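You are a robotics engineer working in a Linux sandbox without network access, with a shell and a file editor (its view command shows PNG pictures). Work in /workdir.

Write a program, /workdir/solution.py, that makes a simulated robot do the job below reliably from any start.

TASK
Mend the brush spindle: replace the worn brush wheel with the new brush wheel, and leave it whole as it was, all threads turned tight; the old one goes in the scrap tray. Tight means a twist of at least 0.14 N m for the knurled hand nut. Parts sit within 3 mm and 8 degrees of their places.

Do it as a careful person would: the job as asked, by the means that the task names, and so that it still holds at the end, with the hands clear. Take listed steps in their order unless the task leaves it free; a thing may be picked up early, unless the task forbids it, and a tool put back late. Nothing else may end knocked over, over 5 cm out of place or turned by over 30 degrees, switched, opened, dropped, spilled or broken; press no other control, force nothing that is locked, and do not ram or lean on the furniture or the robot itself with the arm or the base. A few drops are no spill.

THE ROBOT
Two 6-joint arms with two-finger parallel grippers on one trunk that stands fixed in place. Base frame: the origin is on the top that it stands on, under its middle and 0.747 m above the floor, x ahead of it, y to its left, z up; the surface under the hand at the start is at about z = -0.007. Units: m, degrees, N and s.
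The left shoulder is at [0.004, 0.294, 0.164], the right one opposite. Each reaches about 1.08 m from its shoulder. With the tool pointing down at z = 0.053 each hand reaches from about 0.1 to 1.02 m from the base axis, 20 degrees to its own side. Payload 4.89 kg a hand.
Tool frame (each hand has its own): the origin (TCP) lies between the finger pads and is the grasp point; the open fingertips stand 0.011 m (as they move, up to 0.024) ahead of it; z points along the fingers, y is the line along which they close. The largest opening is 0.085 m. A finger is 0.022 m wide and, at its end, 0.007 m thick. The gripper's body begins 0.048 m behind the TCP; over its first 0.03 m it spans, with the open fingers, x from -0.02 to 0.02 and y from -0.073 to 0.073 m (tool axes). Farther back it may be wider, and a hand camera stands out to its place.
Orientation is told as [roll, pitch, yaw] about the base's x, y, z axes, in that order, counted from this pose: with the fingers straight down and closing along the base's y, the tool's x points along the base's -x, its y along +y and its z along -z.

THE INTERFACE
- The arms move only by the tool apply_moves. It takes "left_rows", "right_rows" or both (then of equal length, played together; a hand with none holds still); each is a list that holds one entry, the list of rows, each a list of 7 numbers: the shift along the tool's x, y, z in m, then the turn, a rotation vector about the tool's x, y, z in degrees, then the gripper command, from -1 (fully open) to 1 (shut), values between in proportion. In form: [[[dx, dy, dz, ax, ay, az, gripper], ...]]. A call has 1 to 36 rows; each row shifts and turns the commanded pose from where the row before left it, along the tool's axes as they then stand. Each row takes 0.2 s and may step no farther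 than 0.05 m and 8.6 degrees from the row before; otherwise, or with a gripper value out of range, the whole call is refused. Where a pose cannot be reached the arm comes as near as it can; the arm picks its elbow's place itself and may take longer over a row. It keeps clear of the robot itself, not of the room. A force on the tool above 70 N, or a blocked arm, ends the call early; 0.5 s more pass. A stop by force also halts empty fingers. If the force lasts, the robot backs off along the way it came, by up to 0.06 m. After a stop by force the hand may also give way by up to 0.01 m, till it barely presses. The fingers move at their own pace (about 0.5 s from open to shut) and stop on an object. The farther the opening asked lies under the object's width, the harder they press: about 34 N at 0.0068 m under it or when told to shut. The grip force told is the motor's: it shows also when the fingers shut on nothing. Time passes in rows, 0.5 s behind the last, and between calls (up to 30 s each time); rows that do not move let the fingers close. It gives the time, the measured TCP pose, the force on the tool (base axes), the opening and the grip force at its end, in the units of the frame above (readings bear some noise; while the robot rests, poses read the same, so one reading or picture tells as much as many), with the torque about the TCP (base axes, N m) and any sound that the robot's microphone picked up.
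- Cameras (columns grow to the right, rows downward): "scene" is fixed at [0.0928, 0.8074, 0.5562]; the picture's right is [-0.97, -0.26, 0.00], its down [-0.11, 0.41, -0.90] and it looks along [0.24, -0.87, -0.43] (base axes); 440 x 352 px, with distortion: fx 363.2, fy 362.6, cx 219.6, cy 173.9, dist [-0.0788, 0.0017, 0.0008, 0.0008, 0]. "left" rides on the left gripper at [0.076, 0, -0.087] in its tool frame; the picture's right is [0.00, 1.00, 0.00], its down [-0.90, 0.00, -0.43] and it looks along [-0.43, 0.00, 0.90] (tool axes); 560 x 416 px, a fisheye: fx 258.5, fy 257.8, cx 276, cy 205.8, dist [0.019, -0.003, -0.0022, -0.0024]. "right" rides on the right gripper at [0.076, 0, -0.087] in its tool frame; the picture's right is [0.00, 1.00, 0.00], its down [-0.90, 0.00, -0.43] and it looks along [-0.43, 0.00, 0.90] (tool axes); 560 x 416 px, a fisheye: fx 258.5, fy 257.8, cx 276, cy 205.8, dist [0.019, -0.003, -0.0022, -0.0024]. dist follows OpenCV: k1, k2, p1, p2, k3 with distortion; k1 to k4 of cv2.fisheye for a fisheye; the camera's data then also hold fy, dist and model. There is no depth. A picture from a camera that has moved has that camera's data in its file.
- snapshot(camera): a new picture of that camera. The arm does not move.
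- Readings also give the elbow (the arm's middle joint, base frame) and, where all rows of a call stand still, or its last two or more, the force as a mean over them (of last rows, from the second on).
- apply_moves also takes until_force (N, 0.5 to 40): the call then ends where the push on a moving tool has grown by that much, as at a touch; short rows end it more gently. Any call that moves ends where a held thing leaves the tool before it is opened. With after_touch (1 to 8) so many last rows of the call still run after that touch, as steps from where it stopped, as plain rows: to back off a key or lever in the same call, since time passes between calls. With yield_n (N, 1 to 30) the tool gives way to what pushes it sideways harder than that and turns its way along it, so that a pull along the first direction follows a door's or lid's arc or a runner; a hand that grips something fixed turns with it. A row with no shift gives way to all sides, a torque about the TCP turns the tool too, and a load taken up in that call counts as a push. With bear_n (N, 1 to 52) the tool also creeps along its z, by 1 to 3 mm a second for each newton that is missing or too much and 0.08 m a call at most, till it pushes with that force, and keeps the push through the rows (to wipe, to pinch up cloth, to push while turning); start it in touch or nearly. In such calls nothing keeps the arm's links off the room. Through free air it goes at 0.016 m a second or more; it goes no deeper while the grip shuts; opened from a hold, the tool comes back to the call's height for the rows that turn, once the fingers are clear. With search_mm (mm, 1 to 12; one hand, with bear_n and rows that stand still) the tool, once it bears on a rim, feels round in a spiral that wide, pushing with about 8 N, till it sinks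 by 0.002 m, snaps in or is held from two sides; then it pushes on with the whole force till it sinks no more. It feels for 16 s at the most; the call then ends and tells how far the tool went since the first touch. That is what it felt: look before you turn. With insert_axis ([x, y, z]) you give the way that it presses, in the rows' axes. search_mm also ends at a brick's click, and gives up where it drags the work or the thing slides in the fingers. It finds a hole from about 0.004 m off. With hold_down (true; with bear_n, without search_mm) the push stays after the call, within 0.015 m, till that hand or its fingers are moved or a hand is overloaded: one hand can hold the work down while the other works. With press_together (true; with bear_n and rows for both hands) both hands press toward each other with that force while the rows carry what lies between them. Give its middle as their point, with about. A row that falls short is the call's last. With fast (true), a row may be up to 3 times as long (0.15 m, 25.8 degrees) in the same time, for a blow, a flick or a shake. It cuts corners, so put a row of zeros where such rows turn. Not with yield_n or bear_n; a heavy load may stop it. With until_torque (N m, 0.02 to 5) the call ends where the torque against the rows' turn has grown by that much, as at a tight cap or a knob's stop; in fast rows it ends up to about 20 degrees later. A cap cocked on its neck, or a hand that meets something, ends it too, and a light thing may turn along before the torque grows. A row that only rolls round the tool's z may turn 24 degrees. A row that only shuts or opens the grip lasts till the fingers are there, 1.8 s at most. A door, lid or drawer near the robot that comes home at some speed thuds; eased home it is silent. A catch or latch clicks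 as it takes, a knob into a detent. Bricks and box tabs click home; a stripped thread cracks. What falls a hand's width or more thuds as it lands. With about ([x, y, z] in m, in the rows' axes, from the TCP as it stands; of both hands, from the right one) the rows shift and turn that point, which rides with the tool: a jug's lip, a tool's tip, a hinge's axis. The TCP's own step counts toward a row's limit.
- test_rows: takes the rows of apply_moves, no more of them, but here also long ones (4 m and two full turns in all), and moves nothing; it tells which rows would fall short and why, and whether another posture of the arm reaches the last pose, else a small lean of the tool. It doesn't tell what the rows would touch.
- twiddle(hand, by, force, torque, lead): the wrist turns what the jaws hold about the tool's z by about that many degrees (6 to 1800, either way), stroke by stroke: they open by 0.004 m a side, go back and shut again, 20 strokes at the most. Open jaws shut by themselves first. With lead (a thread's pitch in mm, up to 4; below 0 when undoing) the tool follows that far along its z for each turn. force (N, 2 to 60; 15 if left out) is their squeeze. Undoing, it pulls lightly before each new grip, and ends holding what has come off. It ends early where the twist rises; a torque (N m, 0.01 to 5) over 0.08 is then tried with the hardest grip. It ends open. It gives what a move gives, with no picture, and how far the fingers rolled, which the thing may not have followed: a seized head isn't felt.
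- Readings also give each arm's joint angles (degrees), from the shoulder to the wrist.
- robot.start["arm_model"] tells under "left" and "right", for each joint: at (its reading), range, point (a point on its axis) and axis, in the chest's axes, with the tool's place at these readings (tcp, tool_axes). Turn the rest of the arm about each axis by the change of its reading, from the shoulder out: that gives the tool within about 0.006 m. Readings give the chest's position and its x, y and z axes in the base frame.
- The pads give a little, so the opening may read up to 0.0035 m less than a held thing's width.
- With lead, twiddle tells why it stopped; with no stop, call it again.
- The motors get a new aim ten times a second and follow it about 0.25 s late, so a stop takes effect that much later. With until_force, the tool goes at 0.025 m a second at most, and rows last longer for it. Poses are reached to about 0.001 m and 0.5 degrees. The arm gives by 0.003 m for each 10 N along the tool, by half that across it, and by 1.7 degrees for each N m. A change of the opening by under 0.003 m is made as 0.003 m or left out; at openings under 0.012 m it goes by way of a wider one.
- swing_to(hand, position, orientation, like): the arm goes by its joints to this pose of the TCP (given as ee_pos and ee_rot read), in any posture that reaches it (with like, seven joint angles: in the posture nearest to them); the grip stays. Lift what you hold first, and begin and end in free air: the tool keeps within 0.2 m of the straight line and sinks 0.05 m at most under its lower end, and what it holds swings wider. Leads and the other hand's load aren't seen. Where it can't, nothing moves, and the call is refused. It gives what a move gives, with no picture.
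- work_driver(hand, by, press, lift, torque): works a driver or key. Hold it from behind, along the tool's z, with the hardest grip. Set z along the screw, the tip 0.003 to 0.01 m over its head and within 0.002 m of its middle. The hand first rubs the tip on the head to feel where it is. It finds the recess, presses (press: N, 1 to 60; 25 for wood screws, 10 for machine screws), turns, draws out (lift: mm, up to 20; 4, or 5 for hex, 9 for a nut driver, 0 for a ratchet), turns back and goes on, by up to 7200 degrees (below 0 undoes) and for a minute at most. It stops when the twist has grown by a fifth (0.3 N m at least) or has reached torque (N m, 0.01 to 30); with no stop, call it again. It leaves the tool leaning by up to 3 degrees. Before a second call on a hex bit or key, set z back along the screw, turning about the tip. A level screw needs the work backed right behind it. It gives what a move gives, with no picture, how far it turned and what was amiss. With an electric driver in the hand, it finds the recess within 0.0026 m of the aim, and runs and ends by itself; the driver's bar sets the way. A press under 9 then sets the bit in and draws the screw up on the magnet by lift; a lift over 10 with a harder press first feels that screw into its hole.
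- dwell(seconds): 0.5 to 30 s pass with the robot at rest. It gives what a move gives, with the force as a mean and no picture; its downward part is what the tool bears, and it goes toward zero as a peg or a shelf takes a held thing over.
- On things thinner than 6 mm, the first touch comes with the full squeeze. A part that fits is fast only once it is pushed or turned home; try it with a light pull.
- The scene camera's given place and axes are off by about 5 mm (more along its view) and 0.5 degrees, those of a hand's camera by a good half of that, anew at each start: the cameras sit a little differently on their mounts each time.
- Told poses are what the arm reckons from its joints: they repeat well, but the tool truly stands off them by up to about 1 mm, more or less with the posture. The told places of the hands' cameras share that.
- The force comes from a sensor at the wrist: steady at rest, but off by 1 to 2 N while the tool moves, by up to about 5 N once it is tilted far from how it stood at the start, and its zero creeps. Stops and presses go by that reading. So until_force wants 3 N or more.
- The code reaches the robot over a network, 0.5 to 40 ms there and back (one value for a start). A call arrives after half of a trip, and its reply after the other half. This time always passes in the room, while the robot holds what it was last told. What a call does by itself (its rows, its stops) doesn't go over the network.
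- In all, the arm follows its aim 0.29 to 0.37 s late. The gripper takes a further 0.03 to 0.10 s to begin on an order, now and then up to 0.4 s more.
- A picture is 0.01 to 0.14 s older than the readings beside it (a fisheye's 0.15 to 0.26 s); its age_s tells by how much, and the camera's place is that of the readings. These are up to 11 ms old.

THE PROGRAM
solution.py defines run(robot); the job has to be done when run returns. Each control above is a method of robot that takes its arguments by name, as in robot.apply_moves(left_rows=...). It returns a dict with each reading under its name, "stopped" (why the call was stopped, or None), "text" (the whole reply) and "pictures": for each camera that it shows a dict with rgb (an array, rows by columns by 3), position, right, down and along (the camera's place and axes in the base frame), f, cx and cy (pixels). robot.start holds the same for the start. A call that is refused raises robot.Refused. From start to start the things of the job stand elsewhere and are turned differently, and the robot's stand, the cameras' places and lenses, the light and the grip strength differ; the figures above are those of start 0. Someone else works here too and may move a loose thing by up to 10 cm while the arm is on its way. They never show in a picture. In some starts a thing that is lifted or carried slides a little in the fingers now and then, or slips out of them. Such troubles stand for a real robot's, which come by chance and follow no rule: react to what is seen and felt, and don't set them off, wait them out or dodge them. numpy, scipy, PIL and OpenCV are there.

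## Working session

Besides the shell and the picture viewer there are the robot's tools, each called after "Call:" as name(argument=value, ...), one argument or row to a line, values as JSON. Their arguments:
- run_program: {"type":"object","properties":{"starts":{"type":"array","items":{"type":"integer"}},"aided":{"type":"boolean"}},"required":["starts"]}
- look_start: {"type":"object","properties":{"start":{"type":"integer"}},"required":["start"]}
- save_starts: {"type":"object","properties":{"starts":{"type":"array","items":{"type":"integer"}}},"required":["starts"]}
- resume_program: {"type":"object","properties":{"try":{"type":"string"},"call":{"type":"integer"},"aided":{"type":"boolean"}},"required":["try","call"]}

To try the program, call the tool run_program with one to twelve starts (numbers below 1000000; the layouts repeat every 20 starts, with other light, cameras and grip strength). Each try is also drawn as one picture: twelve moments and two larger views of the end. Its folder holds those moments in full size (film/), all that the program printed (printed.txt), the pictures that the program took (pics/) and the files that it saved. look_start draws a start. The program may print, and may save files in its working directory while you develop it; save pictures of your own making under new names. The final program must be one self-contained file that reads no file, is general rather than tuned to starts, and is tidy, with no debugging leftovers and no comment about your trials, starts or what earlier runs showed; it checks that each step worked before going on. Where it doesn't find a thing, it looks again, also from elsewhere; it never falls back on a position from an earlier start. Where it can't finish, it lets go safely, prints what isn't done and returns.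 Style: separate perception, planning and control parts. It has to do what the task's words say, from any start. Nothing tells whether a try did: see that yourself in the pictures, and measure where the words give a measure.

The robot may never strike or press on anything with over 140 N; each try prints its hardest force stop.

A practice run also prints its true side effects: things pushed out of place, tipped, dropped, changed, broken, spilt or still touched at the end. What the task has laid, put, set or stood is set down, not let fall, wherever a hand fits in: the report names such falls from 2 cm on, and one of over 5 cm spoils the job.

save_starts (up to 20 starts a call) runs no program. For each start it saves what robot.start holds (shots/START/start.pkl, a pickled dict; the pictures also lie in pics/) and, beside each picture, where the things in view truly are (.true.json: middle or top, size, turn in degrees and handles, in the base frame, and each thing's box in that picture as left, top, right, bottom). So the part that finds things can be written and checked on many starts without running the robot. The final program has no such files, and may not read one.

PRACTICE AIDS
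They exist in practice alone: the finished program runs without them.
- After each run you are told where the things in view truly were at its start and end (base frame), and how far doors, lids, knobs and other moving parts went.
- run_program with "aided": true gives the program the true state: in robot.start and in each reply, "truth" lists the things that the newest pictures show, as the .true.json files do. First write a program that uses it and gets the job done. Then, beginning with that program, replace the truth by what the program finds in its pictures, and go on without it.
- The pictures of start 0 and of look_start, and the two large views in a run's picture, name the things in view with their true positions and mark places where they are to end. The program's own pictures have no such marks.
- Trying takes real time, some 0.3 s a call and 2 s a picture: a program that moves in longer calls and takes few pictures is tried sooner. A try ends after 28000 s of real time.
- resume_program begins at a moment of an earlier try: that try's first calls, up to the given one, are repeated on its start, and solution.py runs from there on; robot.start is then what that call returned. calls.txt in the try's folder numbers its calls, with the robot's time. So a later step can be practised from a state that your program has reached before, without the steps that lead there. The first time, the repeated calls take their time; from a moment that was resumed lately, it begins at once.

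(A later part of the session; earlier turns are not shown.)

```bash
cd /workdir; cat src/a_head.py src/b_see.py
```

```text
"""Replace the worn brush wheel on the brush spindle.

The left hand takes off the end cap, the hand nut, the flange, the buffing wheel and the
spacer and parks them on the table, lays the worn wheel in the scrap tray, and builds the
stack up again with the new wheel. The right arm only moves out of the way.

Lengths are in metres, angles in degrees, places in the base frame unless told otherwise.
The place of a part is the middle of its underside, called its foot.
"""
from contextlib import suppress
from dataclasses import astuple, dataclass, replace
from functools import partial
from itertools import chain, combinations, filterfalse, islice, product

import cv2
import numpy as np
from scipy import ndimage
from scipy.optimize import least_squares
from scipy.spatial.distance import cdist
from scipy.spatial.transform import Rotation
from scipy.stats import circmean

# =======================================================================================
# The parts and the hand
# =======================================================================================


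@dataclass(frozen=True)
class Part:
    name: str
    radius: float          # outermost radius
    height: float
    seat: float            # height of its foot above the table when it is on the spindle
    width: float           # opening of the jaws that hold it
    tips: float            # height of the fingertips above its foot when it is held
    rims: tuple = ()       # (radius, height) of the circles that show on its upper face
    profile: tuple = ()    # (radius, height) of the circles that make its silhouette
    socket: float = 0.0    # radius of a hollow that shows only in its underside
    keyed: bool = False    # a wheel: hexagonal bore, held by its hub
    lean: float = 0.0      # of the hand, to let the pin pass the palm far down the shaft


CAP = Part("end cap", 0.0103, 0.016, 0.1677, 0.0197, 0.0012, socket=0.0062,
           profile=((0.0099, 0.0003), (0.0102, 0.0100), (0.0088, 0.0130), (0.0060, 0.0151),
                    (0.0020, 0.0160)))
NUT = Part("hand nut", 0.0175, 0.014, 0.1505, 0.0342, 0.0022,
           profile=((0.0163, 0.0005), (0.0163, 0.0135)))
FLANGE = Part("clamp flange", 0.0227, 0.009, 0.1408, 0.0448, 0.0010,
              rims=((0.0222, 0.0088), (0.0090, 0.009)))
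SPACER = Part("spacer", 0.0155, 0.011, 0.1049, 0.0303, 0.0026,
              rims=((0.0146, 0.011), (0.0090, 0.011)),
              profile=((0.0152, 0.0008), (0.0152, 0.0102), (0.0145, 0.011)))
LOWER_SPACER = replace(SPACER, name="lower spacer", seat=0.069)
BUFFING = Part("buffing wheel", 0.0455, 0.025, 0.1158, 0.0385, 0.0162,
               rims=((0.0190, 0.0246),), keyed=True)
WORN = replace(BUFFING, name="worn brush wheel", seat=0.0799, lean=30.0)
NEW = replace(WORN, name="new brush wheel")

PIN_TOP = 0.1757           # heights above the table
SHAFT_TOP = 0.144          # where the hexagonal shaft ends
THREAD_TOP = 0.1597        # foot of the nut where its thread starts
PITCH = 0.0015
PLATE_SIDES = np.array([0.15, 0.12])                   # of the spindle's stand
PLATE_TOP = 0.016
TRAY_SIDE = 0.14
TRAY_FLOOR = 0.004
TRAY_RIM = 0.022

FULL_OPENING = 0.085
CAMERA = np.array([0.076, 0.0, -0.087])                # in the tool's frame
ON_CAP = 0.0397            # TCP over the end cap's foot when the shut fingers touch its top
UP = np.array([0.0, 0.0, 1.0])
LEVEL = np.eye(3)[:2]
FINGERS_DOWN = np.diag([-1.0, 1.0, -1.0])


class Trouble(Exception):
    """A step did not work."""


def turn(vector):
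    return Rotation.from_rotvec(np.asarray(vector, float), degrees=True).as_matrix()


def turn_between(first, second):
    """Rotation vector, in the first's axes, that leads from one orientation to another."""
    return Rotation.from_matrix(first.T @ second).as_rotvec(degrees=True)


def attitude(yaw=0.0, lean=0.0, roll=0.0):
    """Tool axes as columns. A positive lean brings the camera over the fingertips."""
    return Rotation.from_euler("xyz", [roll, lean, yaw], degrees=True).as_matrix() @ FINGERS_DOWN


def wrap(angle, period=360.0):
    return (angle + period / 2) % period - period / 2


def unit(vectors):
    return vectors / np.maximum(np.linalg.norm(vectors, axis=-1, keepdims=True), 1e-12)


def crossing(lines):
    """The point nearest to some lines, each a point and a direction."""
    across = [np.eye(3) - np.outer(way, way) for _, way in lines]
    return np.linalg.solve(sum(across), sum(a @ start for a, (start, _) in zip(across, lines)))


def rectangle(sides, yaw):
    """Points along a level rectangle round the origin."""
    steps = np.linspace(-0.5, 0.5, 11)
    points = [(x, y) for x, y in product(steps, steps) if max(abs(x), abs(y)) == 0.5]
    return np.multiply(points, sides) @ turn(yaw * UP).T[:2]


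def at_height(place, z):
    return np.array([place[0], place[1], z], float)


def apart(first, second):
    """Level distance between two places."""
    return float(np.hypot(first[0] - second[0], first[1] - second[1]))


def fingertip_reach(opening):
    """How far the fingertips stand ahead of the TCP."""
    return float(np.interp(opening, [0.0, 0.02, 0.03, 0.04, 0.05, 0.06, 0.085],
                           [0.0237, 0.0240, 0.0233, 0.0224, 0.0207, 0.0186, 0.0106]))


# =======================================================================================
# Perception
# =======================================================================================


class View:
    """A picture of the hand's fisheye camera, with a correction for the camera's mount."""

    def __init__(self, picture, mount=np.zeros(6)):
        self.picture = picture
        self.rgb = cv2.GaussianBlur(np.asarray(picture["rgb"], np.float32), (0, 0), 0.7)
        self.focal = np.array([picture["f"], picture.get("fy", picture["f"])])
        self.middle = np.array([picture["cx"], picture["cy"]])
        self.dist = np.asarray(picture["dist"], float)
        self.remount(mount)
        self.mat_level, self.mat_green = self._mat_colour()

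    def _mat_colour(self):
        """Brightness and greenness of the table's mat, the yardstick for other colours."""
        colours = self.rgb[:int(self.middle[1]):4, ::4].reshape(-1, 3)
        red, green, blue = np.log(colours + 6.0).T
        mat = (green > red + 0.05) & (green > blue) & (colours[:, 1] > 40)
        if mat.sum() < 100:
            return 120.0, 0.2
        return np.median(colours[mat].mean(axis=1)), np.median((green - (red + blue) / 2)[mat])

    def remount(self, mount):
        """The mount's error is a shift and a rotation vector in the camera's axes."""
        told = np.column_stack([self.picture[key] for key in ("right", "down", "along")])
        self.position = np.asarray(self.picture["position"]) + told @ mount[:3]
        self.axes = told @ turn(mount[3:])

    def _bend(self, angle):
        return angle * (1 + sum(k * angle ** (2 * i + 2) for i, k in enumerate(self.dist)))

    def project(self, points):
        local = (np.asarray(points) - self.position) @ self.axes
        off_axis = np.maximum(np.linalg.norm(local[..., :2], axis=-1, keepdims=True), 1e-9)
        angle = np.minimum(np.arctan2(off_axis, local[..., 2:]), 1.4)
        return self.middle + self.focal * local[..., :2] / off_axis * self._bend(angle)

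    def ray(self, pixel):
        offset = (np.asarray(pixel) - self.middle) / self.focal
        angles = np.linspace(0, 1.4, 281)
        angle = np.interp(np.linalg.norm(offset), self._bend(angles), angles)
        return self.axes @ np.append(unit(offset) * np.sin(angle), np.cos(angle))

    def sample(self, pixels):
        flat = np.asarray(pixels, np.float32).reshape(-1, pixels.shape[-2], 2)
        colours = cv2.remap(self.rgb, flat, None, cv2.INTER_LINEAR,
                            borderMode=cv2.BORDER_REPLICATE)
        return colours.reshape(pixels.shape[:-1] + (3,))

    def shows(self, pixels):
        """Which pixels lie inside the lens's circle and clear of the open fingers."""
        across, down = np.moveaxis((pixels - self.middle) / self.focal, -1, 0)
        between_fingers = (np.abs(across) < 0.26) & (down < 0.48)
        return ((np.hypot(across, down) < 1.03) & (pixels[..., 1] > 1)
                & ((down < 0.09) | between_fingers))

    def colours_at(self, points):
        pixels = self.project(points)
        return self.sample(pixels), self.shows(pixels)


def circle(radius, height, count):
    """Points and tangents of a circle round a part's axis."""
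    angle = np.linspace(0, 2 * np.pi, count, endpoint=False)
    cos, sin = np.cos(angle), np.sin(angle)
    return (np.column_stack([radius * cos, radius * sin, np.full(count, height)]),
            np.column_stack([-sin, cos, np.zeros(count)]))


def edge_normals(view, points, tangents):
    pixels = view.project(points)
    along = unit(view.project(points + 1e-4 * tangents) - pixels)
    return pixels, np.stack([-along[..., 1], along[..., 0]], axis=-1)


def visible_edges(view, part, foot, axes, count=72):
    """Points and tangents, in the part's own axes, of the edges that the view should show."""
    from_above = (view.position - foot) @ axes[:, 2] > part.height / 2
    edges = [circle(radius, height if from_above else part.height - height, count)
             for radius, height in part.rims]
    if part.socket and unit(view.position - foot) @ axes[:, 2] < -0.3:
        edges.append(circle(part.socket, 0.0, count))
    if part.profile:
        rings = np.array([circle(*ring, count)[0] for ring in part.profile])
        tangents = circle(1.0, 0.0, count)[1]
        pixels, normals = edge_normals(view, foot + rings @ axes.T, tangents @ axes.T)
        outermost = np.argmax(np.sum(pixels * normals[0], axis=-1), axis=0)
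        edges.append((rings[outermost, np.arange(count)], tangents))
    return np.vstack([e[0] for e in edges]), np.vstack([e[1] for e in edges])


@dataclass
class Outline:
    """Points on a part's edges and their pixels in one view."""
    view: View
    points: np.ndarray
    pixels: np.ndarray
    normals: np.ndarray
    weights: np.ndarray = 1.0

    def gaps(self, foot, axes):
        """How far off the pixels, across the edges, the points are with the part in a pose."""
        offsets = self.view.project(foot + self.points @ axes.T) - self.pixels
        return np.sum(offsets * self.normals, axis=1)

    def edge_strength(self, offsets):
        """Change of colour across the outline, and a level that puts dark and bright on a par."""
        outer, inner = (self.view.sample(self.pixels + offsets + side * self.normals)
                        for side in (0.8, -0.8))
        level = np.sqrt(np.mean(outer + inner, axis=-1) / 2 + 15)
        return np.linalg.norm(outer - inner, axis=-1), level

    def shifted_onto_edges(self, radians):
        """The outline, moved as a whole to where it lies best on the picture's edges."""
        reach = min(60, round(radians * self.view.focal[0]))
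        steps = np.arange(-reach, reach + 0.5)
        shifts = np.stack(np.meshgrid(steps, steps), axis=-1).reshape(-1, 1, 2)
        change, level = self.edge_strength(shifts)
        best = np.argmax(np.tanh(change / level / 3.0).mean(axis=1))
        return replace(self, pixels=self.pixels + shifts[best])

    def snapped(self, reach):
        """The outline with each pixel on the strongest edge nearby, weighted by its contrast."""
        steps = np.arange(-reach - 0.25, reach + 0.3, 0.25)
        change, level = self.edge_strength(steps[:, None, None] * self.normals)
        inner = change[1:-1]
        peaks = np.where((inner >= change[:-2]) & (inner >= change[2:]), inner, 0.0)
        best = np.argmax(peaks * np.exp(-0.5 * (steps[1:-1, None] / reach) ** 2), axis=0)
        columns = np.arange(len(self.pixels))
        contrast = peaks[best, columns] / level[best + 1, columns]
        return replace(self, pixels=self.pixels + steps[best + 1, None] * self.normals,
                       weights=np.clip(contrast - 0.4, 0.0, 1.0))


@dataclass
class Sighting:
    foot: np.ndarray
    axes: np.ndarray
    support: float         # share of the outline that lies on edges of the picture


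def fit_part(views, part, foot, shifts, reach, axes=None, keep=None):
    """Fit a part's outline to some pictures, searching `reach` metres round `foot`.

    It may move along the directions `shifts`. It stays upright, unless `axes` are given to
    begin with. `keep` picks, from the outline's offsets from the foot, those that nothing hides.
    """
    shifts = np.asarray(shifts, float)

    def pose(state):
        place = foot + state[:len(shifts)] @ shifts / 1000
        if axes is None:
            return place, np.eye(3)
        tipped = axes @ turn([*state[-2:], 0.0])
        return place + (axes - tipped)[:, 2] * part.height, tipped

    def outlines(state):
        place, tipped = pose(state)
        for view in views:
            points, tangents = visible_edges(view, part, place, tipped)
            if keep is not None:
                kept = keep(points @ tipped.T)
                points, tangents = points[kept], tangents[kept]
            yield Outline(view, points,
                          *edge_normals(view, place + points @ tipped.T, tangents @ tipped.T))

    def misfit(state, targets):
        place, tipped = pose(state)
        return np.concatenate([target.gaps(place, tipped) * target.weights for target in targets]
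                              + [0.02 * state])

    state = np.zeros(len(shifts) + 2 * (axes is not None))
    drawn = [outline.shifted_onto_edges(reach / np.linalg.norm(foot - outline.view.position))
             for outline in outlines(state)]
    state = least_squares(misfit, state, args=[drawn]).x
    for window in (3.0, 2.0, 1.5):
        state = least_squares(misfit, state, loss="cauchy", f_scale=0.6,
                              args=[[outline.snapped(window) for outline in drawn]]).x
        drawn = list(outlines(state))
    support = [np.mean(target.weights * (np.abs(target.gaps(*pose(state))) < 1.1))
               for target in (outline.snapped(2.5) for outline in drawn)]
    return Sighting(*pose(state), float(np.mean(support)))


def rough_corner(view, top):
    """Direction of a corner of the bore in a hub's top, from the ripple of its edge."""
    outward = circle(1.0, 0.0, 72)[0]
    radii = np.arange(0.0065, 0.012, 0.0001)
    colours = view.colours_at(top + radii[:, None, None] * outward)[0]
    face = ndimage.median_filter(colours[-10:].mean(axis=0), (13, 1), mode="wrap")
    unlike = np.linalg.norm(colours - face, axis=-1) / np.linalg.norm(face, axis=-1)
    edge = np.maximum.accumulate(ramp(unlike, 0.1, 0.22)[::-1]).sum(axis=0) * 0.0001
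    ripple = np.clip(edge - ndimage.median_filter(edge, 13, mode="wrap"), -0.0007, 0.0007)
    return np.degrees(np.angle(ripple @ (outward[:, 0] + 1j * outward[:, 1]) ** 6)) / 6


def bore_corner(view, wheel, foot):
    """Direction of a corner of a wheel's bore, from the slant of its six flats."""
    top = fit_part([view], wheel, foot, LEVEL, 0.002).foot + wheel.height * UP
    corner = rough_corner(view, top)
    radii = np.arange(0.007, 0.0096, 0.0002)[:, None, None, None]
    spans = np.linspace(-0.0026, 0.0026, 27)[:, None, None]
    for _ in range(2):
        outward = circle(1.0, 0.0, 6)[0] @ turn((corner + 30) * UP).T
        colours = view.colours_at(top + radii * outward + spans * np.cross(UP, outward))[0]
        across, along = np.gradient(colours, axis=(0, 1))
        squares = (across + 1j * along) ** 2
        flats = squares.sum(axis=(0, 1, 3)) / (np.abs(squares).sum(axis=(0, 1, 3)) + 1e-9)
        slants = np.degrees(np.angle(flats)) / 2
        weights = (np.abs(slants) < 15) / (1.01 - np.abs(flats)) ** 2 + 1e-6
        corner += np.average(slants, weights=weights)
    return corner


def ramp(value, low, high):
    return np.clip((value - low) / (high - low), 0.0, 1.0)


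def tint(view, colours, name):
    """How well colours, 0 to 1, match a named surface."""
    red, green, blue = np.moveaxis(np.log(colours + 6.0), -1, 0)
    warm, yellow = red - green, green - blue
    greenness = (yellow - warm) / 2
    light = colours.mean(axis=-1) / view.mat_level
    mat = ramp(greenness / view.mat_green, 0.3, 0.55) * ramp(warm, 0.02, -0.04)
    grey = (1 - mat) * ramp(warm, 0.35, 0.22) * ramp(yellow, 0.45, 0.3)
    return {
        "mat": mat * ramp(light, 0.3, 0.4),
        "red": ramp(warm, 0.3, 0.55) * ramp(yellow, 0.45, 0.25),
        "rust": ramp(warm, 0.25, 0.45) * ramp(yellow, 0.1, 0.3),
        "wood": ramp(warm + yellow, 0.15, 0.3) * ramp(warm, 0.7, 0.5) * ramp(warm, -0.03, 0.03),
        "brass": ramp(yellow, 0.3, 0.55) * ramp(warm, 0.65, 0.5) * ramp(warm, -0.08, 0.0),
        "pale": grey * ramp(light, 0.45, 0.7),
        "dark": ((1 - mat * ramp(light, 0.2, 0.35)) * ramp(warm, 0.35, 0.22)
                 * ramp(light, 0.9, 0.65)),
        "grey": grey,
    }[name]


# Rings by which a part is known from above: inner and outer radius, height above its foot,
# surface, and whether that surface is wanted (1) or counts against it (below 0).
LOOKS = {
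    CAP: ((0.0, 0.009, 0.010, "red", 1), (0.014, 0.020, 0.010, "red", -1)),
    NUT: ((0.007, 0.016, 0.012, "dark", 1), (0.022, 0.028, 0.008, "dark", -0.9)),
    FLANGE: ((0.011, 0.021, 0.009, "pale", 1), (0.026, 0.032, 0.007, "pale", -1)),
    SPACER: ((0.009, 0.015, 0.011, "brass", 1), (0.020, 0.026, 0.008, "brass", -1)),
    BUFFING: ((0.024, 0.043, 0.015, "pale", 1), (0.011, 0.018, 0.025, "wood", 1),
              (0.051, 0.058, 0.010, "pale", -0.7)),
    WORN: ((0.024, 0.043, 0.015, "grey", 1), (0.011, 0.018, 0.025, "wood", 1),
           (0.024, 0.043, 0.015, "pale", -0.8)),
    NEW: ((0.024, 0.043, 0.015, "rust", 1), (0.011, 0.018, 0.025, "wood", 1),
          (0.051, 0.058, 0.010, "rust", -0.5)),
}
LOOKS[LOWER_SPACER] = LOOKS[SPACER]
WORK_LOW, WORK_HIGH = np.array([-0.05, -0.5]), np.array([0.85, 0.75])


class Grid:
    """Square cells on a level plane."""

    def __init__(self, low, high, step):
        self.step = step
        axes = [np.arange(a, b, step) for a, b in zip(low, high)]
        self.xy = np.stack(np.meshgrid(*axes, indexing="ij"), axis=-1)

    @classmethod
    def around(cls, place, reach, step):
        return cls(place[:2] - reach, place[:2] + reach, step)

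    def distance(self, place):
        return np.linalg.norm(self.xy - place[:2], axis=-1)

    def tint(self, view, z, name):
        """The match of each cell with a surface, and which cells the view shows."""
        colours, shown = view.colours_at(np.dstack([self.xy, np.full(self.xy.shape[:2], z)]))
        return (tint(view, colours, name) * shown).astype(np.float32), shown

    def mean_under(self, values, reach, shape):
        """Mean of the values under a shape, given by a test of x and y, laid on each cell."""
        cells = int(reach / self.step) + 1
        kernel = shape(*np.mgrid[-cells:cells + 1, -cells:cells + 1] * self.step)
        return cv2.filter2D(values, -1, kernel / kernel.sum(), borderType=cv2.BORDER_CONSTANT)

    def peaks(self, score, least, count):
        tops = (score == ndimage.maximum_filter(score, int(0.03 / self.step))) & (score > least)
        found = []
        for index in np.argsort(-score[tops]):
            place = self.xy[tops][index]
            if len(found) < count and all(apart(place, other) > 0.015 for _, other in found):
                near = (self.distance(place) < 0.012) & (score > 0.9 * score[tops][index])
                found.append((float(score[tops][index]), self.xy[near].mean(axis=0)))
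        return found


def spot_part(view, part, z, grid, count=1):
    """Likely places of a part with its foot at height z, as (score, foot), best first."""
    score = 1.0
    for inner, outer, height, name, wanted in LOOKS[part]:
        share = grid.mean_under(grid.tint(view, z + height, name)[0], outer,
                                lambda x, y: (np.hypot(x, y) >= inner) & (np.hypot(x, y) <= outer))
        score = score * (share if wanted > 0 else 1 + wanted * share)
    return [(value, at_height(place, z)) for value, place in grid.peaks(score, 0.2, count)]


def colour_match(view, part, foot, axes=np.eye(3)):
    """How well, 0 to 1, the view shows a part's own colours at a place."""
    match = 1.0
    for inner, outer, height, name, wanted in LOOKS[part]:
        if wanted > 0:
            rings = np.array([circle(r, height, 36)[0] for r in np.linspace(inner, outer, 5)])
            colours, shown = view.colours_at(foot + rings @ axes.T)
            match *= np.mean(tint(view, colours, name) * shown)
    return match


def shows_mat(view, part, foot):
    """Whether the view shows the bare mat where a part is supposed to lie."""
    colours, shown = view.colours_at(foot + circle(0.7 * part.radius, part.height, 36)[0])
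    return np.mean(tint(view, colours, "mat") * shown) > 0.85


def locate_part(view, part, place, heights, reach=0.12, shifts=LEVEL):
    """An upright part near a place, with its foot at one of the heights, or None.

    It is known by its colours and by its outline.
    """
    grid = Grid.around(place, reach + part.radius + 0.015, 0.001)
    starts = [at_height(place, z) for z in heights]
    starts += [foot for z in heights for _, foot in spot_part(view, part, z, grid, 3)
               if apart(foot, place) < reach]
    fits = [fit_part([view], part, foot, shifts, 0.004) for foot in starts]
    return max((seen for seen in fits
                if seen.support > 0.52 and colour_match(view, part, seen.foot) > 0.25),
               key=lambda seen: seen.support - 0.1 * (apart(seen.foot, place) > 0.002),
               default=None)


def is_toppled(view, part, seen):
    """Whether a part with a socket, sighted as upright, lies on its side or its head."""
    upturned = fit_part([view], part, seen.foot + part.height * UP, LEVEL, 0.006, FINGERS_DOWN)
    return seen.support < 0.75 or upturned.support > 0.85


def locate_tipped(views, part, place):
    """A part near a place, however it lies, from views of several sides; or None."""
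    grid = Grid.around(place, 0.05 + part.radius, 0.001)
    lines = [(view.position, unit(foot + part.height * UP - view.position))
             for view in views for _, foot in spot_part(view, part, place[2], grid)]
    if len(lines) < 2:
        return None
    top, fits = crossing(lines), []
    leans = (25, 50) if part.keyed else (30, 60, 90)
    for lean, yaw in [(0, 0), (180 * bool(part.socket), 0), *product(leans, range(0, 360, 20))]:
        axes = attitude(yaw, lean) @ FINGERS_DOWN
        foot = top - (axes[:, 2] + UP) * part.height / 2
        fits.append(fit_part(views, part, foot, np.eye(3), 0.4 * part.width, axes))
    seen = max(fits, key=lambda seen: seen.support)
    seen = fit_part(views, part, seen.foot, np.eye(3), 0.001, seen.axes)
    match = np.mean([colour_match(view, part, seen.foot, seen.axes) for view in views])
    near = apart(seen.foot, place) < 0.05 and -0.006 < seen.foot[2] - place[2] < 0.05
    return seen if near and seen.support > 0.68 and match > 0.6 else None


def sight_held_part(view, part, foot, yaw):
    """A part between the fingers, which hide its sides and leave it free only along their width."""
    along, across, _ = turn(yaw * UP).T
    return fit_part([view], part, foot, [along], 0.004,
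                    keep=lambda offsets: np.abs(offsets @ across) < 0.4 * part.width)


def likely_places(views, part, table):
    """Places on the table where the views agree that a part lies, best first."""
    grid = Grid(WORK_LOW, WORK_HIGH, 0.0025)
    spots = [spot for view in views for spot in spot_part(view, part, table, grid, 5)]
    votes = []
    for _, foot in spots:
        scores, feet = zip(*(spot for spot in spots if apart(foot, spot[1]) < 0.012))
        votes.append((sum(scores), np.median(feet, axis=0)))
    places = []
    for vote, foot in sorted(votes, key=lambda v: -v[0]):
        if vote > 0.6 and all(apart(foot, other) > 0.025 for other in places):
            places.append(foot)
    return places


def find_spindle(views):
    """Foot of the end cap: the red knob on a pale wheel on which the sight lines agree."""
    rough = CAP.seat
    grid = Grid(WORK_LOW, WORK_HIGH, 0.002)
    lines = [(view, unit(foot + 0.01 * UP - view.position))
             for view in views for _, foot in spot_part(view, CAP, rough, grid, 4)]
    wheel = circle(0.036, BUFFING.seat + 0.015 - CAP.seat - 0.01, 24)[0]
    best, found = 0.9, None
    for pair in combinations(lines, 2):
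        if np.linalg.norm(np.cross(pair[0][1], pair[1][1])) < 0.1:
            continue
        point = crossing([(view.position, ray) for view, ray in pair])
        if abs(point[2] - 0.01 - rough) > 0.04:
            continue
        score = sum(tint(view, view.colours_at(point + wheel)[0], "pale").mean()
                    for view, ray in lines
                    if np.linalg.norm(np.cross(ray, point - view.position)) < 0.006)
        if score > best:
            best, found = score, point - 0.01 * UP
    return found


def plate_yaw(views, spindle):
    """Direction of the long sides of the stand's plate, which is a darker green than the mat."""
    def brightness(yaw, margin):
        points = spindle + rectangle(PLATE_SIDES + 2 * margin, yaw) + PLATE_TOP * UP
        colours = [view.colours_at(points)[0] for view in views]
        return np.max([tint(view, seen, "mat") * seen.mean(axis=-1) / view.mat_level
                       for view, seen in zip(views, colours)], axis=0).mean()

    return max(range(0, 180, 2), key=lambda yaw: brightness(yaw, 0.006) - brightness(yaw, -0.004))


def find_tray(views, table):
    """Middle of the scrap tray's floor and the direction of a side, or None."""
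    grid = Grid(WORK_LOW, WORK_HIGH, 0.003)
    orange = np.max([grid.tint(view, table + 0.015, "rust")[0] for view in views], axis=0)
    half = TRAY_SIDE / 2
    best, found = 0.4, None
    for yaw in range(0, 90, 5):
        cos, sin = np.cos(np.radians(yaw)), np.sin(np.radians(yaw))

        def frame(middle, width):
            return grid.mean_under(orange, 0.125, lambda x, y: np.abs(np.maximum(
                np.abs(x * cos + y * sin), np.abs(y * cos - x * sin)) - middle) < width / 2)

        for score, place in grid.peaks(frame(half - 0.009, 0.018) - frame(half + 0.008, 0.014),
                                       best, 1):
            best, found = score, (at_height(place, table + TRAY_FLOOR), yaw)
    return found


def bare_table(views, table):
    """A grid, and the cells of it in which some view shows the table's mat."""
    grid = Grid(WORK_LOW, WORK_HIGH, 0.005)
    bare = np.max([grid.tint(view, table, "mat")[0] for view in views], axis=0) > 0.5
    labels, _ = ndimage.label(ndimage.binary_opening(ndimage.median_filter(bare, 3)))
    sizes = np.bincount(labels.ravel(), minlength=2)
    return grid, labels == 1 + np.argmax(sizes[1:])


def calibrate(views, foot, height_known=False):
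    """The error of the camera's mount and the end cap's foot, from views all round it."""
    freedom = np.array([0.001, 0.001, 0.0 if height_known else 0.001])
    spread = np.array([0.005] * 3 + [0.6] * 3)
    mount = np.zeros(6)
    middle = 0.008 * UP
    for by_outline in (False, True):
        sights = []
        for view in views:
            view.remount(mount)
            if by_outline:
                across = np.linalg.svd((foot - view.position)[None])[2][1:]
                seen = locate_part(view, CAP, foot, [foot[2]], 0.008, across)
                places = [seen.foot] if seen else []
            else:
                spots = spot_part(view, CAP, foot[2], Grid.around(foot, 0.06, 0.001))
                places = [place for _, place in spots]
            sights += [(view, view.project(place + middle)) for place in places]
        if len(sights) < 5:
            raise Trouble("the end cap was not seen from enough sides")

        def misses(state):
            rows = [0.3 * state[:6]]
            for view, pixel in sights:
                view.remount(state[:6] * spread)
                aim = foot + middle + state[6:] * freedom - view.position
                rows.append(np.cross(view.ray(pixel), aim) / 0.0003)
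            return np.concatenate(rows)

        result = least_squares(misses, np.zeros(9), loss="soft_l1")
        mount, foot = result.x[:6] * spread, foot + result.x[6:] * freedom
    if np.median(np.linalg.norm(result.fun[6:].reshape(-1, 3), axis=1)) > 2.0:
        raise Trouble("the views of the end cap do not agree")
    return mount, foot
```

```bash
cd /workdir; cat src/c_plan.py src/d_hand.py
```

```text
# =======================================================================================
# Planning
# =======================================================================================

SHOULDER = np.array([0.06, 0.42, 0.164])       # on the left arm's first axis
WRIST_OFFSET = 0.134
ROLL_LIMIT = 165.0
RIGHT_PARK = np.array([0.30, -0.22, 0.66])
# The robot's own fixed parts as columns: x, y, radius and top.
BODY = ((0.06, 0.42, 0.075, 0.25), (0.02, 0.0, 0.08, 1.2),
        (0.06, -0.42, 0.075, 0.25), (0.025, -0.285, 0.075, 0.7))
LEANS = (0.0, 30.0, -30.0)
LEAN_RANGE = (-30.0, 55.0)                     # within it camera and wrist clear the table
CLEAR = 0.012              # with less clearance than this the hand feels its way
ROOMY = 0.03               # more clearance than this is of no further use
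FREE_AHEAD = 0.5           # no wall stands nearer to the robot than this
OVERHANG = 0.03            # clutter may stand out this far over the mat that shows beside it


@dataclass(frozen=True)
class Pose:
    tcp: np.ndarray
    yaw: float = 0.0
    lean: float = 0.0

    @property
    def axes(self):
        return attitude(self.yaw, self.lean)

    @property
    def camera(self):
        return self.tcp + self.axes @ CAMERA

    def shifted(self, shift):
        return replace(self, tcp=self.tcp + shift)

    def at(self, z):
        return replace(self, tcp=at_height(self.tcp, z))

    def raised(self, z):
        """The pose at height z, or as near under it as the arm reaches."""
        pose, least = self.at(z), min(self.wrist()[2], 0.008) - 1e-6
        while pose.tcp[2] > self.tcp[2] + 0.005 and pose.wrist()[2] < least:
            pose = pose.shifted(-0.005 * UP)
        return pose

    def toward(self, other, share):
        return Pose(*(a + share * (b - a) for a, b in zip(astuple(self), astuple(other))))

    def wrist(self):
        """The wrist's three joints, the last one's angle, and their room from the upper arm."""
        axes = self.axes
        centre = self.tcp - 0.242 * axes[:, 2]
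        out = centre - SHOULDER
        heading = (np.arctan2(out[1], out[0])
                   + np.arcsin(min(1.0, WRIST_OFFSET / apart(centre, SHOULDER))))
        ahead = np.array([np.cos(heading), np.sin(heading), 0.0])
        side = np.cross(UP, ahead)
        link = unit(np.cross(axes[:, 2], side))
        middle = centre - 0.1 * link
        roll = np.degrees(np.arctan2(-link @ axes[:, 1], -link @ axes[:, 0]))
        room = min((point - SHOULDER) @ ahead for point in (middle, self.tcp)) - 0.125
        reach_left = 0.80 - np.linalg.norm(middle + 0.127 * side - SHOULDER)
        return np.array([centre, middle, middle + 0.127 * side]), roll, min(room, reach_left)

    def in_range(self):
        """Whether the last joint has some way left to both sides."""
        return abs(self.wrist()[1]) < ROLL_LIMIT - 15

    def unwound(self):
        """The same pose with the yaw that keeps the last joint inside its range."""
        joints, roll, _ = self.wrist()
        side = joints[2] - joints[1]
        natural = roll + np.degrees(np.arctan2(-side[0], side[1]))
        return replace(self, yaw=natural + wrap(self.yaw - natural))

    def rolled_to(self, roll):
        """The upright pose at this place in which the last joint stands at the given angle."""
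        upright = Pose(self.tcp).unwound()
        return replace(upright, yaw=upright.yaw + roll - upright.wrist()[1])

    def balls(self, opening):
        """The hand and wrist as balls: x, y, z and radius."""
        half = opening / 2
        hand = np.array([(0, side * y, z, radius) for side in (-1, 1) for y, z, radius in
                         ((half + 0.004, 0.011, 0.012), (half + 0.011, -0.018, 0.018),
                          (0.046, -0.058, 0.028))]
                        + [(0, 0, -0.09, 0.04), (0, 0, -0.16, 0.045), (0.076, 0, -0.1, 0.028)])
        hand[:, :3] = self.tcp + hand[:, :3] @ self.axes.T
        return np.vstack([hand, np.column_stack([self.wrist()[0], np.full(3, 0.058)])])


def tilt_toward(part, axis, yaw):
    """How far a part is tipped along a direction. One without a socket may lie either way up."""
    along, _, up = axis @ turn(yaw * UP)
    tilt = np.degrees(np.arctan2(along, up))
    return wrap(tilt + 20) - 20 if part.socket else wrap(tilt, 180.0)


@dataclass(frozen=True)
class Hold:
    """How a part sits between the fingers."""
    part: Part
    foot: np.ndarray       # in the tool's frame
    lean: float            # lean of the hand at which the part is upright
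    corner: float = 0.0    # direction of a corner of its bore, counted from the hand's yaw

    @classmethod
    def planned(cls, part, lean=None):
        lean = part.lean if lean is None else lean
        sin, cos = np.sin(np.radians(lean)), np.cos(np.radians(lean))
        tcp = np.array([0.0102 * sin, 0.0,
                        part.tips + fingertip_reach(part.width) * cos + 0.011 * abs(sin)])
        return cls(part, -attitude(0.0, lean).T @ tcp, lean)

    @classmethod
    def tipped(cls, part, tilt, lean):
        """For a tipped part that is gripped at a lean and righted as far as the hand can."""
        final = float(np.clip(lean - tilt, *LEAN_RANGE))
        middle = cls.planned(part, (lean + final) / 2).middle
        return cls(part, middle - attitude(0.0, final)[2] * part.height / 2, final)

    @property
    def middle(self):
        return self.foot + attitude(0.0, self.lean)[2] * self.part.height / 2

    def pose(self, foot, yaw):
        """The hand's pose with the part upright at `foot`."""
        return Pose(foot - attitude(yaw, self.lean) @ self.foot, yaw, self.lean)

    def foot_at(self, pose):
        return pose.tcp + pose.axes @ self.foot


class Bench:
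    """What stands where, and the poses and ways that this leaves free."""

    def __init__(self, spindle, plate_yaw):
        self.spindle = spindle                 # where its axis meets the table
        self.plate_yaw = plate_yaw
        self.stack = {part: part.seat          # heights of the parts that are on it
                      for part in (LOWER_SPACER, WORN, SPACER, BUFFING, FLANGE, NUT, CAP)}
        self.loose = {}                        # feet of the parts that lie about
        self.corners = {}                      # of the wheels' bores, as they first sat
        self.tray = None
        self.clutter = np.empty((0, 4))
        self.bare = np.empty((0, 2))

    @property
    def table(self):
        return self.spindle[2]

    @property
    def shaft_corner(self):
        """Direction of a corner of the hexagonal shaft."""
        return circmean(list(self.corners.values()), high=60.0)

    def seat(self, part):
        return self.spindle + part.seat * UP

    def above_pin(self, part):
        """Where a part is clear of the pin; a wheel even with a spacer clinging under it."""
        return self.spindle + (PIN_TOP + 0.013 + SPACER.height * part.keyed) * UP

    def forget(self, part):
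        self.stack.pop(part, None)
        self.loose.pop(part, None)

    def put(self, part, foot):
        self.forget(part)
        if apart(foot, self.spindle) < 0.01:
            self.stack[part] = foot[2] - self.table
        else:
            self.loose[part] = foot

    def is_taken(self, place):
        """Whether the stack, clutter or a known part is at a place."""
        tall = self.clutter[self.clutter[:, 3] > self.table + 0.04]
        return (apart(place, self.spindle) < WORN.radius
                or any(apart(place, column) < 0.011 for column in tall)
                or any(apart(place, foot) < part.radius for part, foot in self.loose.items()))

    def far_out(self, places):
        """How far places lie in the zone where a wall, which can look like the mat, may stand."""
        ahead = places[..., 0] + 0.3 * np.abs(places[..., 1] - self.spindle[1])
        return np.maximum(ahead - max(self.spindle[0] + 0.22, FREE_AHEAD), 0.0)

    def in_tray(self, place, margin=0.0):
        middle, yaw = self.tray
        return np.abs((place - middle) @ turn(yaw * UP)[:, :2]).max() < TRAY_SIDE / 2 - margin

    def levels(self, part, place):
        """The heights at which a part may lie near a place."""
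        heights = [TRAY_FLOOR if self.in_tray(place) else 0.0]
        if apart(place, self.spindle) < np.hypot(*PLATE_SIDES) / 2:
            heights.append(PLATE_TOP)
        if part.keyed:
            heights.append(heights[0] + SPACER.height)
        return self.table + np.array(heights)

    def spindle_levels(self, part):
        """The heights at which a part may rest on the spindle."""
        if part is NUT:
            heights = [self.stack.get(part, part.seat), THREAD_TOP]
        else:
            heights = [part.seat] + [SHAFT_TOP] * (part.seat < SHAFT_TOP - 0.01)
        return self.table + np.array(heights)

    def stands_on_spacer(self, wheel):
        foot = self.loose.get(wheel)
        return foot is not None and abs(foot[2] - self.table - SPACER.height) < 0.002

    def map_clutter(self, grid, bare):
        """Whatever hides the mat and is no part of the job is taken to be steep and tall."""
        for x, y, radius, _ in self.things():
            bare = bare | (grid.distance(np.array([x, y])) < radius + 0.012)
        depth = ndimage.distance_transform_edt(~bare) * grid.step
        cells = np.dstack([grid.xy, np.full(depth.shape, 0.005),
                           self.table + np.minimum(0.27, 3.5 * depth)])[::3, ::3]
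        self.clutter = cells[~bare[::3, ::3]]
        self.bare = grid.xy[::4, ::4][bare[::4, ::4]]

    def things(self, ignored=()):
        """The things of the job as columns. "spindle", "tray" and parts can be ignored."""
        columns = [(*foot[:2], part.radius, foot[2] + part.height)
                   for part, foot in self.loose.items() if part not in ignored]
        if "spindle" not in ignored:
            tiers = [(PLATE_SIDES[1] / 2, PLATE_TOP), (WORN.radius, WORN.seat), (0.01, PIN_TOP)]
            tiers += [(part.radius, foot + part.height) for part, foot in self.stack.items()]
            columns += [(*self.spindle[:2], radius, self.table + top) for radius, top in tiers]
            columns += [(x, y, 0.012, self.table + PLATE_TOP) for x, y, _ in
                        self.spindle + rectangle(PLATE_SIDES - 0.024, self.plate_yaw)]
        if self.tray is not None and "tray" not in ignored:
            middle, yaw = self.tray
            columns.append((*middle[:2], TRAY_SIDE / 2, self.table + TRAY_FLOOR))
            columns += [(x, y, 0.003, self.table + TRAY_RIM)
                        for x, y, _ in middle + rectangle(TRAY_SIDE, yaw)]
        return np.reshape(columns, (-1, 4))

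    def clearance(self, pose, opening, hold=None, ignored=()):
        """Least distance of the hand, and of what it holds, from anything else."""
        balls = pose.balls(opening)
        if hold is not None:
            rim = hold.foot_at(pose) + circle(hold.part.radius - 0.008,
                                              0.008 - SPACER.height * hold.part.keyed, 8)[0]
            balls = np.vstack([balls, np.column_stack([rim, np.full(8, 0.008)])])
        columns = np.vstack([BODY, self.clutter, self.things(ignored)])
        beside = cdist(balls[:, :2], columns[:, :2]) - columns[:, 2]
        above = balls[:, 2:3] - columns[:, 3]
        gaps = np.hypot(np.maximum(beside, 0), np.maximum(above, 0)) - balls[:, 3:]
        sunk = np.minimum(gaps.min(axis=1), 0.0).sum()
        return min(gaps.min() + sunk, pose.wrist()[2], ROOMY)

    def by_room(self, poses, part, liked=0.0, ignored=(), least=-0.01):
        """The poses round a part that are free from above: the roomiest first, then by yaw."""
        room = partial(self.clearance, opening=part.width + 0.02, ignored=(part, *ignored))
        rated = [([room(pose), room(pose.shifted(0.03 * UP))], pose)
                 for pose in map(Pose.unwound, poses) if pose.in_range()]
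        rated.sort(key=lambda r: 4e-5 * abs(wrap(r[1].yaw - liked)) - np.mean(r[0]))
        return [pose for clearances, pose in rated if min(clearances) > least]

    def grips(self, hold, foot, liked=0.0, yaws=range(-180, 180, 15), **options):
        """Free poses that have a held part upright at `foot`."""
        return self.by_room([hold.pose(foot, yaw) for yaw in yaws], hold.part, liked, **options)

    def rough_grips(self, part, foot, axis):
        """Free poses with the jaws across a part's axis, from which it can be righted.

        A part on its head can only be laid on its side at first.
        """
        poses, middle = [], foot + axis * part.height / 2
        for yaw, lean in product(range(-180, 180, 10), LEANS):
            tilt = tilt_toward(part, axis, yaw)
            hold = Hold.tipped(part, tilt, lean)
            if (abs(axis @ attitude(yaw)[:, 1]) < 0.14
                    and abs(hold.lean - lean) > min(0.55 * abs(tilt), 80) - 3):
                poses.append(Pose(middle - attitude(yaw, lean) @ hold.middle, yaw, lean))
        return self.by_room(poses, part)

    def viewpoints(self, place):
        """Free poses, well apart, from which the open hand sees a place past the spindle."""
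        cameras, aside = [], min(apart(place, self.spindle), 0.08)
        stances = [*product([0.0], LEANS), *product((0.08, -0.08), (-10.0, -30.0))]
        for height, (side, lean), yaw in product((0.09, 0.15), stances, range(0, 360, 45)):
            pose = Pose(place + turn(yaw * UP) @ (0.0, side, height), yaw, lean).unwound()
            if (apart(0.7 * place + 0.3 * pose.camera, self.spindle) > aside and pose.in_range()
                    and all(apart(pose.camera, other) > 0.07 for other in cameras)
                    and self.clearance(pose, FULL_OPENING) > CLEAR):
                cameras.append(pose.camera)
                yield pose

    def parking_places(self, hold, liked, avoided=()):
        """Poses for setting a part down with room to take it again, nearest places first."""
        columns = np.vstack([BODY, self.clutter + (0, 0, OVERHANG, 0), self.things(),
                             *[(x, y, hold.part.radius, z) for x, y, z in avoided]])
        room = (cdist(self.bare, columns[:, :2]) - columns[:, 2]).min(axis=1) - hold.part.radius
        way = np.linalg.norm(self.bare - self.spindle[:2], axis=1)
        out = np.linalg.norm(self.bare - SHOULDER[:2], axis=1)
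        fit = (room > 0.038) & (way > 0.15) & (out > 0.29) & (out < 0.72)
        cost = way + 5 * self.far_out(self.bare)
        for place in self.bare[fit][np.argsort(cost[fit])]:
            grips = partial(self.grips, foot=at_height(place, self.table), liked=liked,
                            yaws=liked + np.arange(0, 360, 45), least=0.025)
            if grips(Hold.planned(hold.part)):
                yield from grips(hold)[:1]

    def route(self, start, goal, opening, hold=None):
        """Poses that lead up, across and down to the goal, as low as is clear of everything."""
        lowest = min(max(start.tcp[2], goal.tcp[2]), self.table + 0.27)
        middle = start.toward(goal, 0.5)
        away = unit(at_height(middle.tcp - SHOULDER, 0.0))
        wide = middle.shifted(away * max(0.0, 0.4 - apart(middle.tcp, SHOULDER)))
        detours = ([], [wide], [replace(start, tcp=wide.tcp), replace(goal, tcp=wide.tcp)])
        best, chosen = -np.inf, None
        for rise in np.arange(0.0, self.table + 0.37 - lowest, 0.03):
            for detour in detours:
                stops = [pose.raised(lowest + rise) for pose in (start, *detour, goal)]
                ends = min(stops[0].wrist()[2], stops[-1].wrist()[2], CLEAR) - 0.001
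                clearance = min(self.clearance(a.toward(b, share), opening, hold)
                                for a, b in zip(stops, stops[1:])
                                for share in np.linspace(0, 1, 3 + int(apart(a.tcp, b.tcp) / 0.025
                                                                       + abs(a.yaw - b.yaw) / 25)))
                if clearance >= ends:
                    return stops + [goal]
                if clearance > best + 0.002:
                    best, chosen = clearance, stops
        return chosen + [goal]


def chart_bench(views, cap):
    """The bench as the views show it, or None if the tray or the new wheel is not in them."""
    spindle = cap - CAP.seat * UP
    bench = Bench(spindle, plate_yaw(views, spindle))
    bench.tray = find_tray(views, bench.table)
    wheels = likely_places(views, NEW, bench.table)
    if bench.tray is None or not wheels:
        return None
    bench.loose[NEW] = wheels[0]
    bench.map_clutter(*bare_table(views, bench.table))
    return bench


# Places from which the hand overlooks the table: the usual ones, then further ones.
LOOKOUTS = (((0.36, 0.36, 0.44), (0.33, 0.18, 0.44), (0.30, 0.02, 0.40)),
            ((0.48, -0.02, 0.36), (0.50, 0.20, 0.42), (0.48, 0.48, 0.42)))
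# Poses round the end cap's top from which the camera's mount is measured: shift, yaw, lean.
MOUNT_VIEWS = (((0.0, 0.0, 0.11), 0, 0), ((0.0, 0.0, 0.04), -90, 0), ((0.04, 0.06, 0.04), 0, 0),
               ((0.04, -0.06, 0.04), 0, 0), ((0.01, 0.0, 0.04), 0, 30), ((0.0, 0.0, 0.04), 90, 0),
               ((0.0, 0.0, 0.04), 0, 0))


# =======================================================================================
# Control: the hand
# =======================================================================================

MOST_ROWS = 36
ROW_TURN = 8.4
ROW_ROLL = 23.9
BRISK, GENTLE, SLOW, CREEP = 0.04, 0.012, 0.005, 0.002     # lengths of a row
TOUCH, PUSH = 5.0, 12.0                                    # N


def grip_command(opening):
    return float(np.clip(1 - 2 * opening / FULL_OPENING, -1, 1))


class Hand:
    """One arm, moved by poses in the base frame."""

    def __init__(self, robot, side):
        self.robot, self.side = robot, side
        self.reply = robot.start
        self.command = grip_command(self.opening)
        self.aim, self.aim_axes = self.tcp, self.axes      # the commanded pose
        self.mount = np.zeros(6)
        self.sounds = ""

    def read(self, name):
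        return np.array(self.reply[f"{self.side}_{name}"], float)

    @property
    def opening(self):
        return float(self.read("opening"))

    @property
    def tcp(self):
        return self.read("ee_pos")

    @property
    def axes(self):
        return attitude(*self.read("ee_rot")[::-1])

    @property
    def last_joint(self):
        return self.read("joint angles")[-1]

    @property
    def pose(self):
        """The commanded pose, from which all rows count."""
        _, lean, yaw = Rotation.from_matrix(self.aim_axes @ FINGERS_DOWN).as_euler("xyz", True)
        natural = self.last_joint - self.read("joint angles")[0]
        return Pose(self.aim, natural + wrap(yaw - natural), lean)

    def correct_aim(self, share):
        """Draw the reckoned commanded pose toward the measured one, which scatters round it."""
        self.aim = self.aim + share * (self.tcp - self.aim)
        self.aim_axes = self.aim_axes @ turn(share * turn_between(self.aim_axes, self.axes))

    def rows_through(self, poses, step, angle=ROW_TURN):
        """Rows that lead through the poses."""
        rows, last = [], self.pose
        tcp, axes = self.aim, self.aim_axes
        for pose in poses:
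            swing = np.hypot(pose.yaw - last.yaw, pose.lean - last.lean)
            way = np.linalg.norm(pose.tcp - last.tcp)
            if way < 1e-4 and swing < 0.05 and pose is not poses[-1]:
                continue
            count = int(max(way / step, swing / (angle - 0.3))) + 1
            for index in range(1, count + 1):
                next_pose = last.toward(pose, index / count)
                vector = turn_between(axes, next_pose.axes)
                vector *= min(1.0, angle / max(np.linalg.norm(vector), 1e-9))
                rows.append([*(axes.T @ (next_pose.tcp - tcp)), *vector])
                tcp, axes = next_pose.tcp, axes @ turn(vector)
            last = pose
        return rows

    def _argument(self, rows):
        return {f"{self.side}_rows": [[[*map(float, row), self.command] for row in rows]]}

    def play(self, rows, **limits):
        """Run the rows; True if something stopped them."""
        for first in range(0, len(rows), MOST_ROWS):
            batch = rows[first:first + MOST_ROWS]
            self.reply = self.robot.apply_moves(**self._argument(batch), **limits)
            self.sounds += str(self.reply.get("heard") or "")
            for row in batch:
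                self.aim = self.aim + self.aim_axes @ row[:3]
                self.aim_axes = self.aim_axes @ turn(row[3:])
            if self.reply["stopped"]:
                self.aim = at_height(self.aim, self.tcp[2])
            if ("yield_n" in limits or np.linalg.norm(self.tcp - self.aim) > 0.003
                    or np.linalg.norm(turn_between(self.axes, self.aim_axes)) > 2.0):
                self.correct_aim(1.0)
            if self.reply["stopped"]:
                return True
        return False

    def can_follow(self, poses):
        rows = self.rows_through(poses, step=0.2, angle=45.0)
        return "fall short" not in self.robot.test_rows(**self._argument(rows))["text"]

    def move(self, *poses, step=BRISK):
        """Go through free air."""
        if self.play(self.rows_through(poses, step)):
            raise Trouble(self.reply["stopped"])
        if np.linalg.norm(self.tcp - poses[-1].tcp) > 0.012:
            raise Trouble("the arm fell short of its goal")
        self.correct_aim(0.2)

    def feel(self, pose, force, step=SLOW, **limits):
        """Go slowly toward a pose; True if a push of `force` was met on the way."""
        return self.play(self.rows_through([pose], step), until_force=force, **limits)

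    def approach(self, pose):
        """Come down slowly on a pose; True if nothing was in the way."""
        self.feel(pose, TOUCH)
        return self.tcp[2] < pose.tcp[2] + 0.002

    def roll(self, angle, advance=0.0, **limits):
        """Turn about the tool's axis, clockwise from above if positive; True if stopped."""
        count = int(abs(angle) / ROW_ROLL) + 1
        return self.play([[0, 0, advance / count, 0, 0, angle / count]] * count, **limits)

    def open(self, opening=FULL_OPENING):
        if self.command != grip_command(opening):
            self.command = grip_command(opening)
            self.play([[0] * 6])

    def shut_on(self, part):
        self.open(0.0)
        return self.holds(part)

    def holds(self, part):
        return self.command == 1.0 and abs(self.opening - part.width) < 0.003

    def rest(self):
        self.reply = self.robot.dwell(seconds=0.5)

    def look(self):
        """A picture, taken once the arm has come to rest."""
        self.rest()
        return View(self.robot.snapshot(camera=self.side)["pictures"][self.side], self.mount)
```

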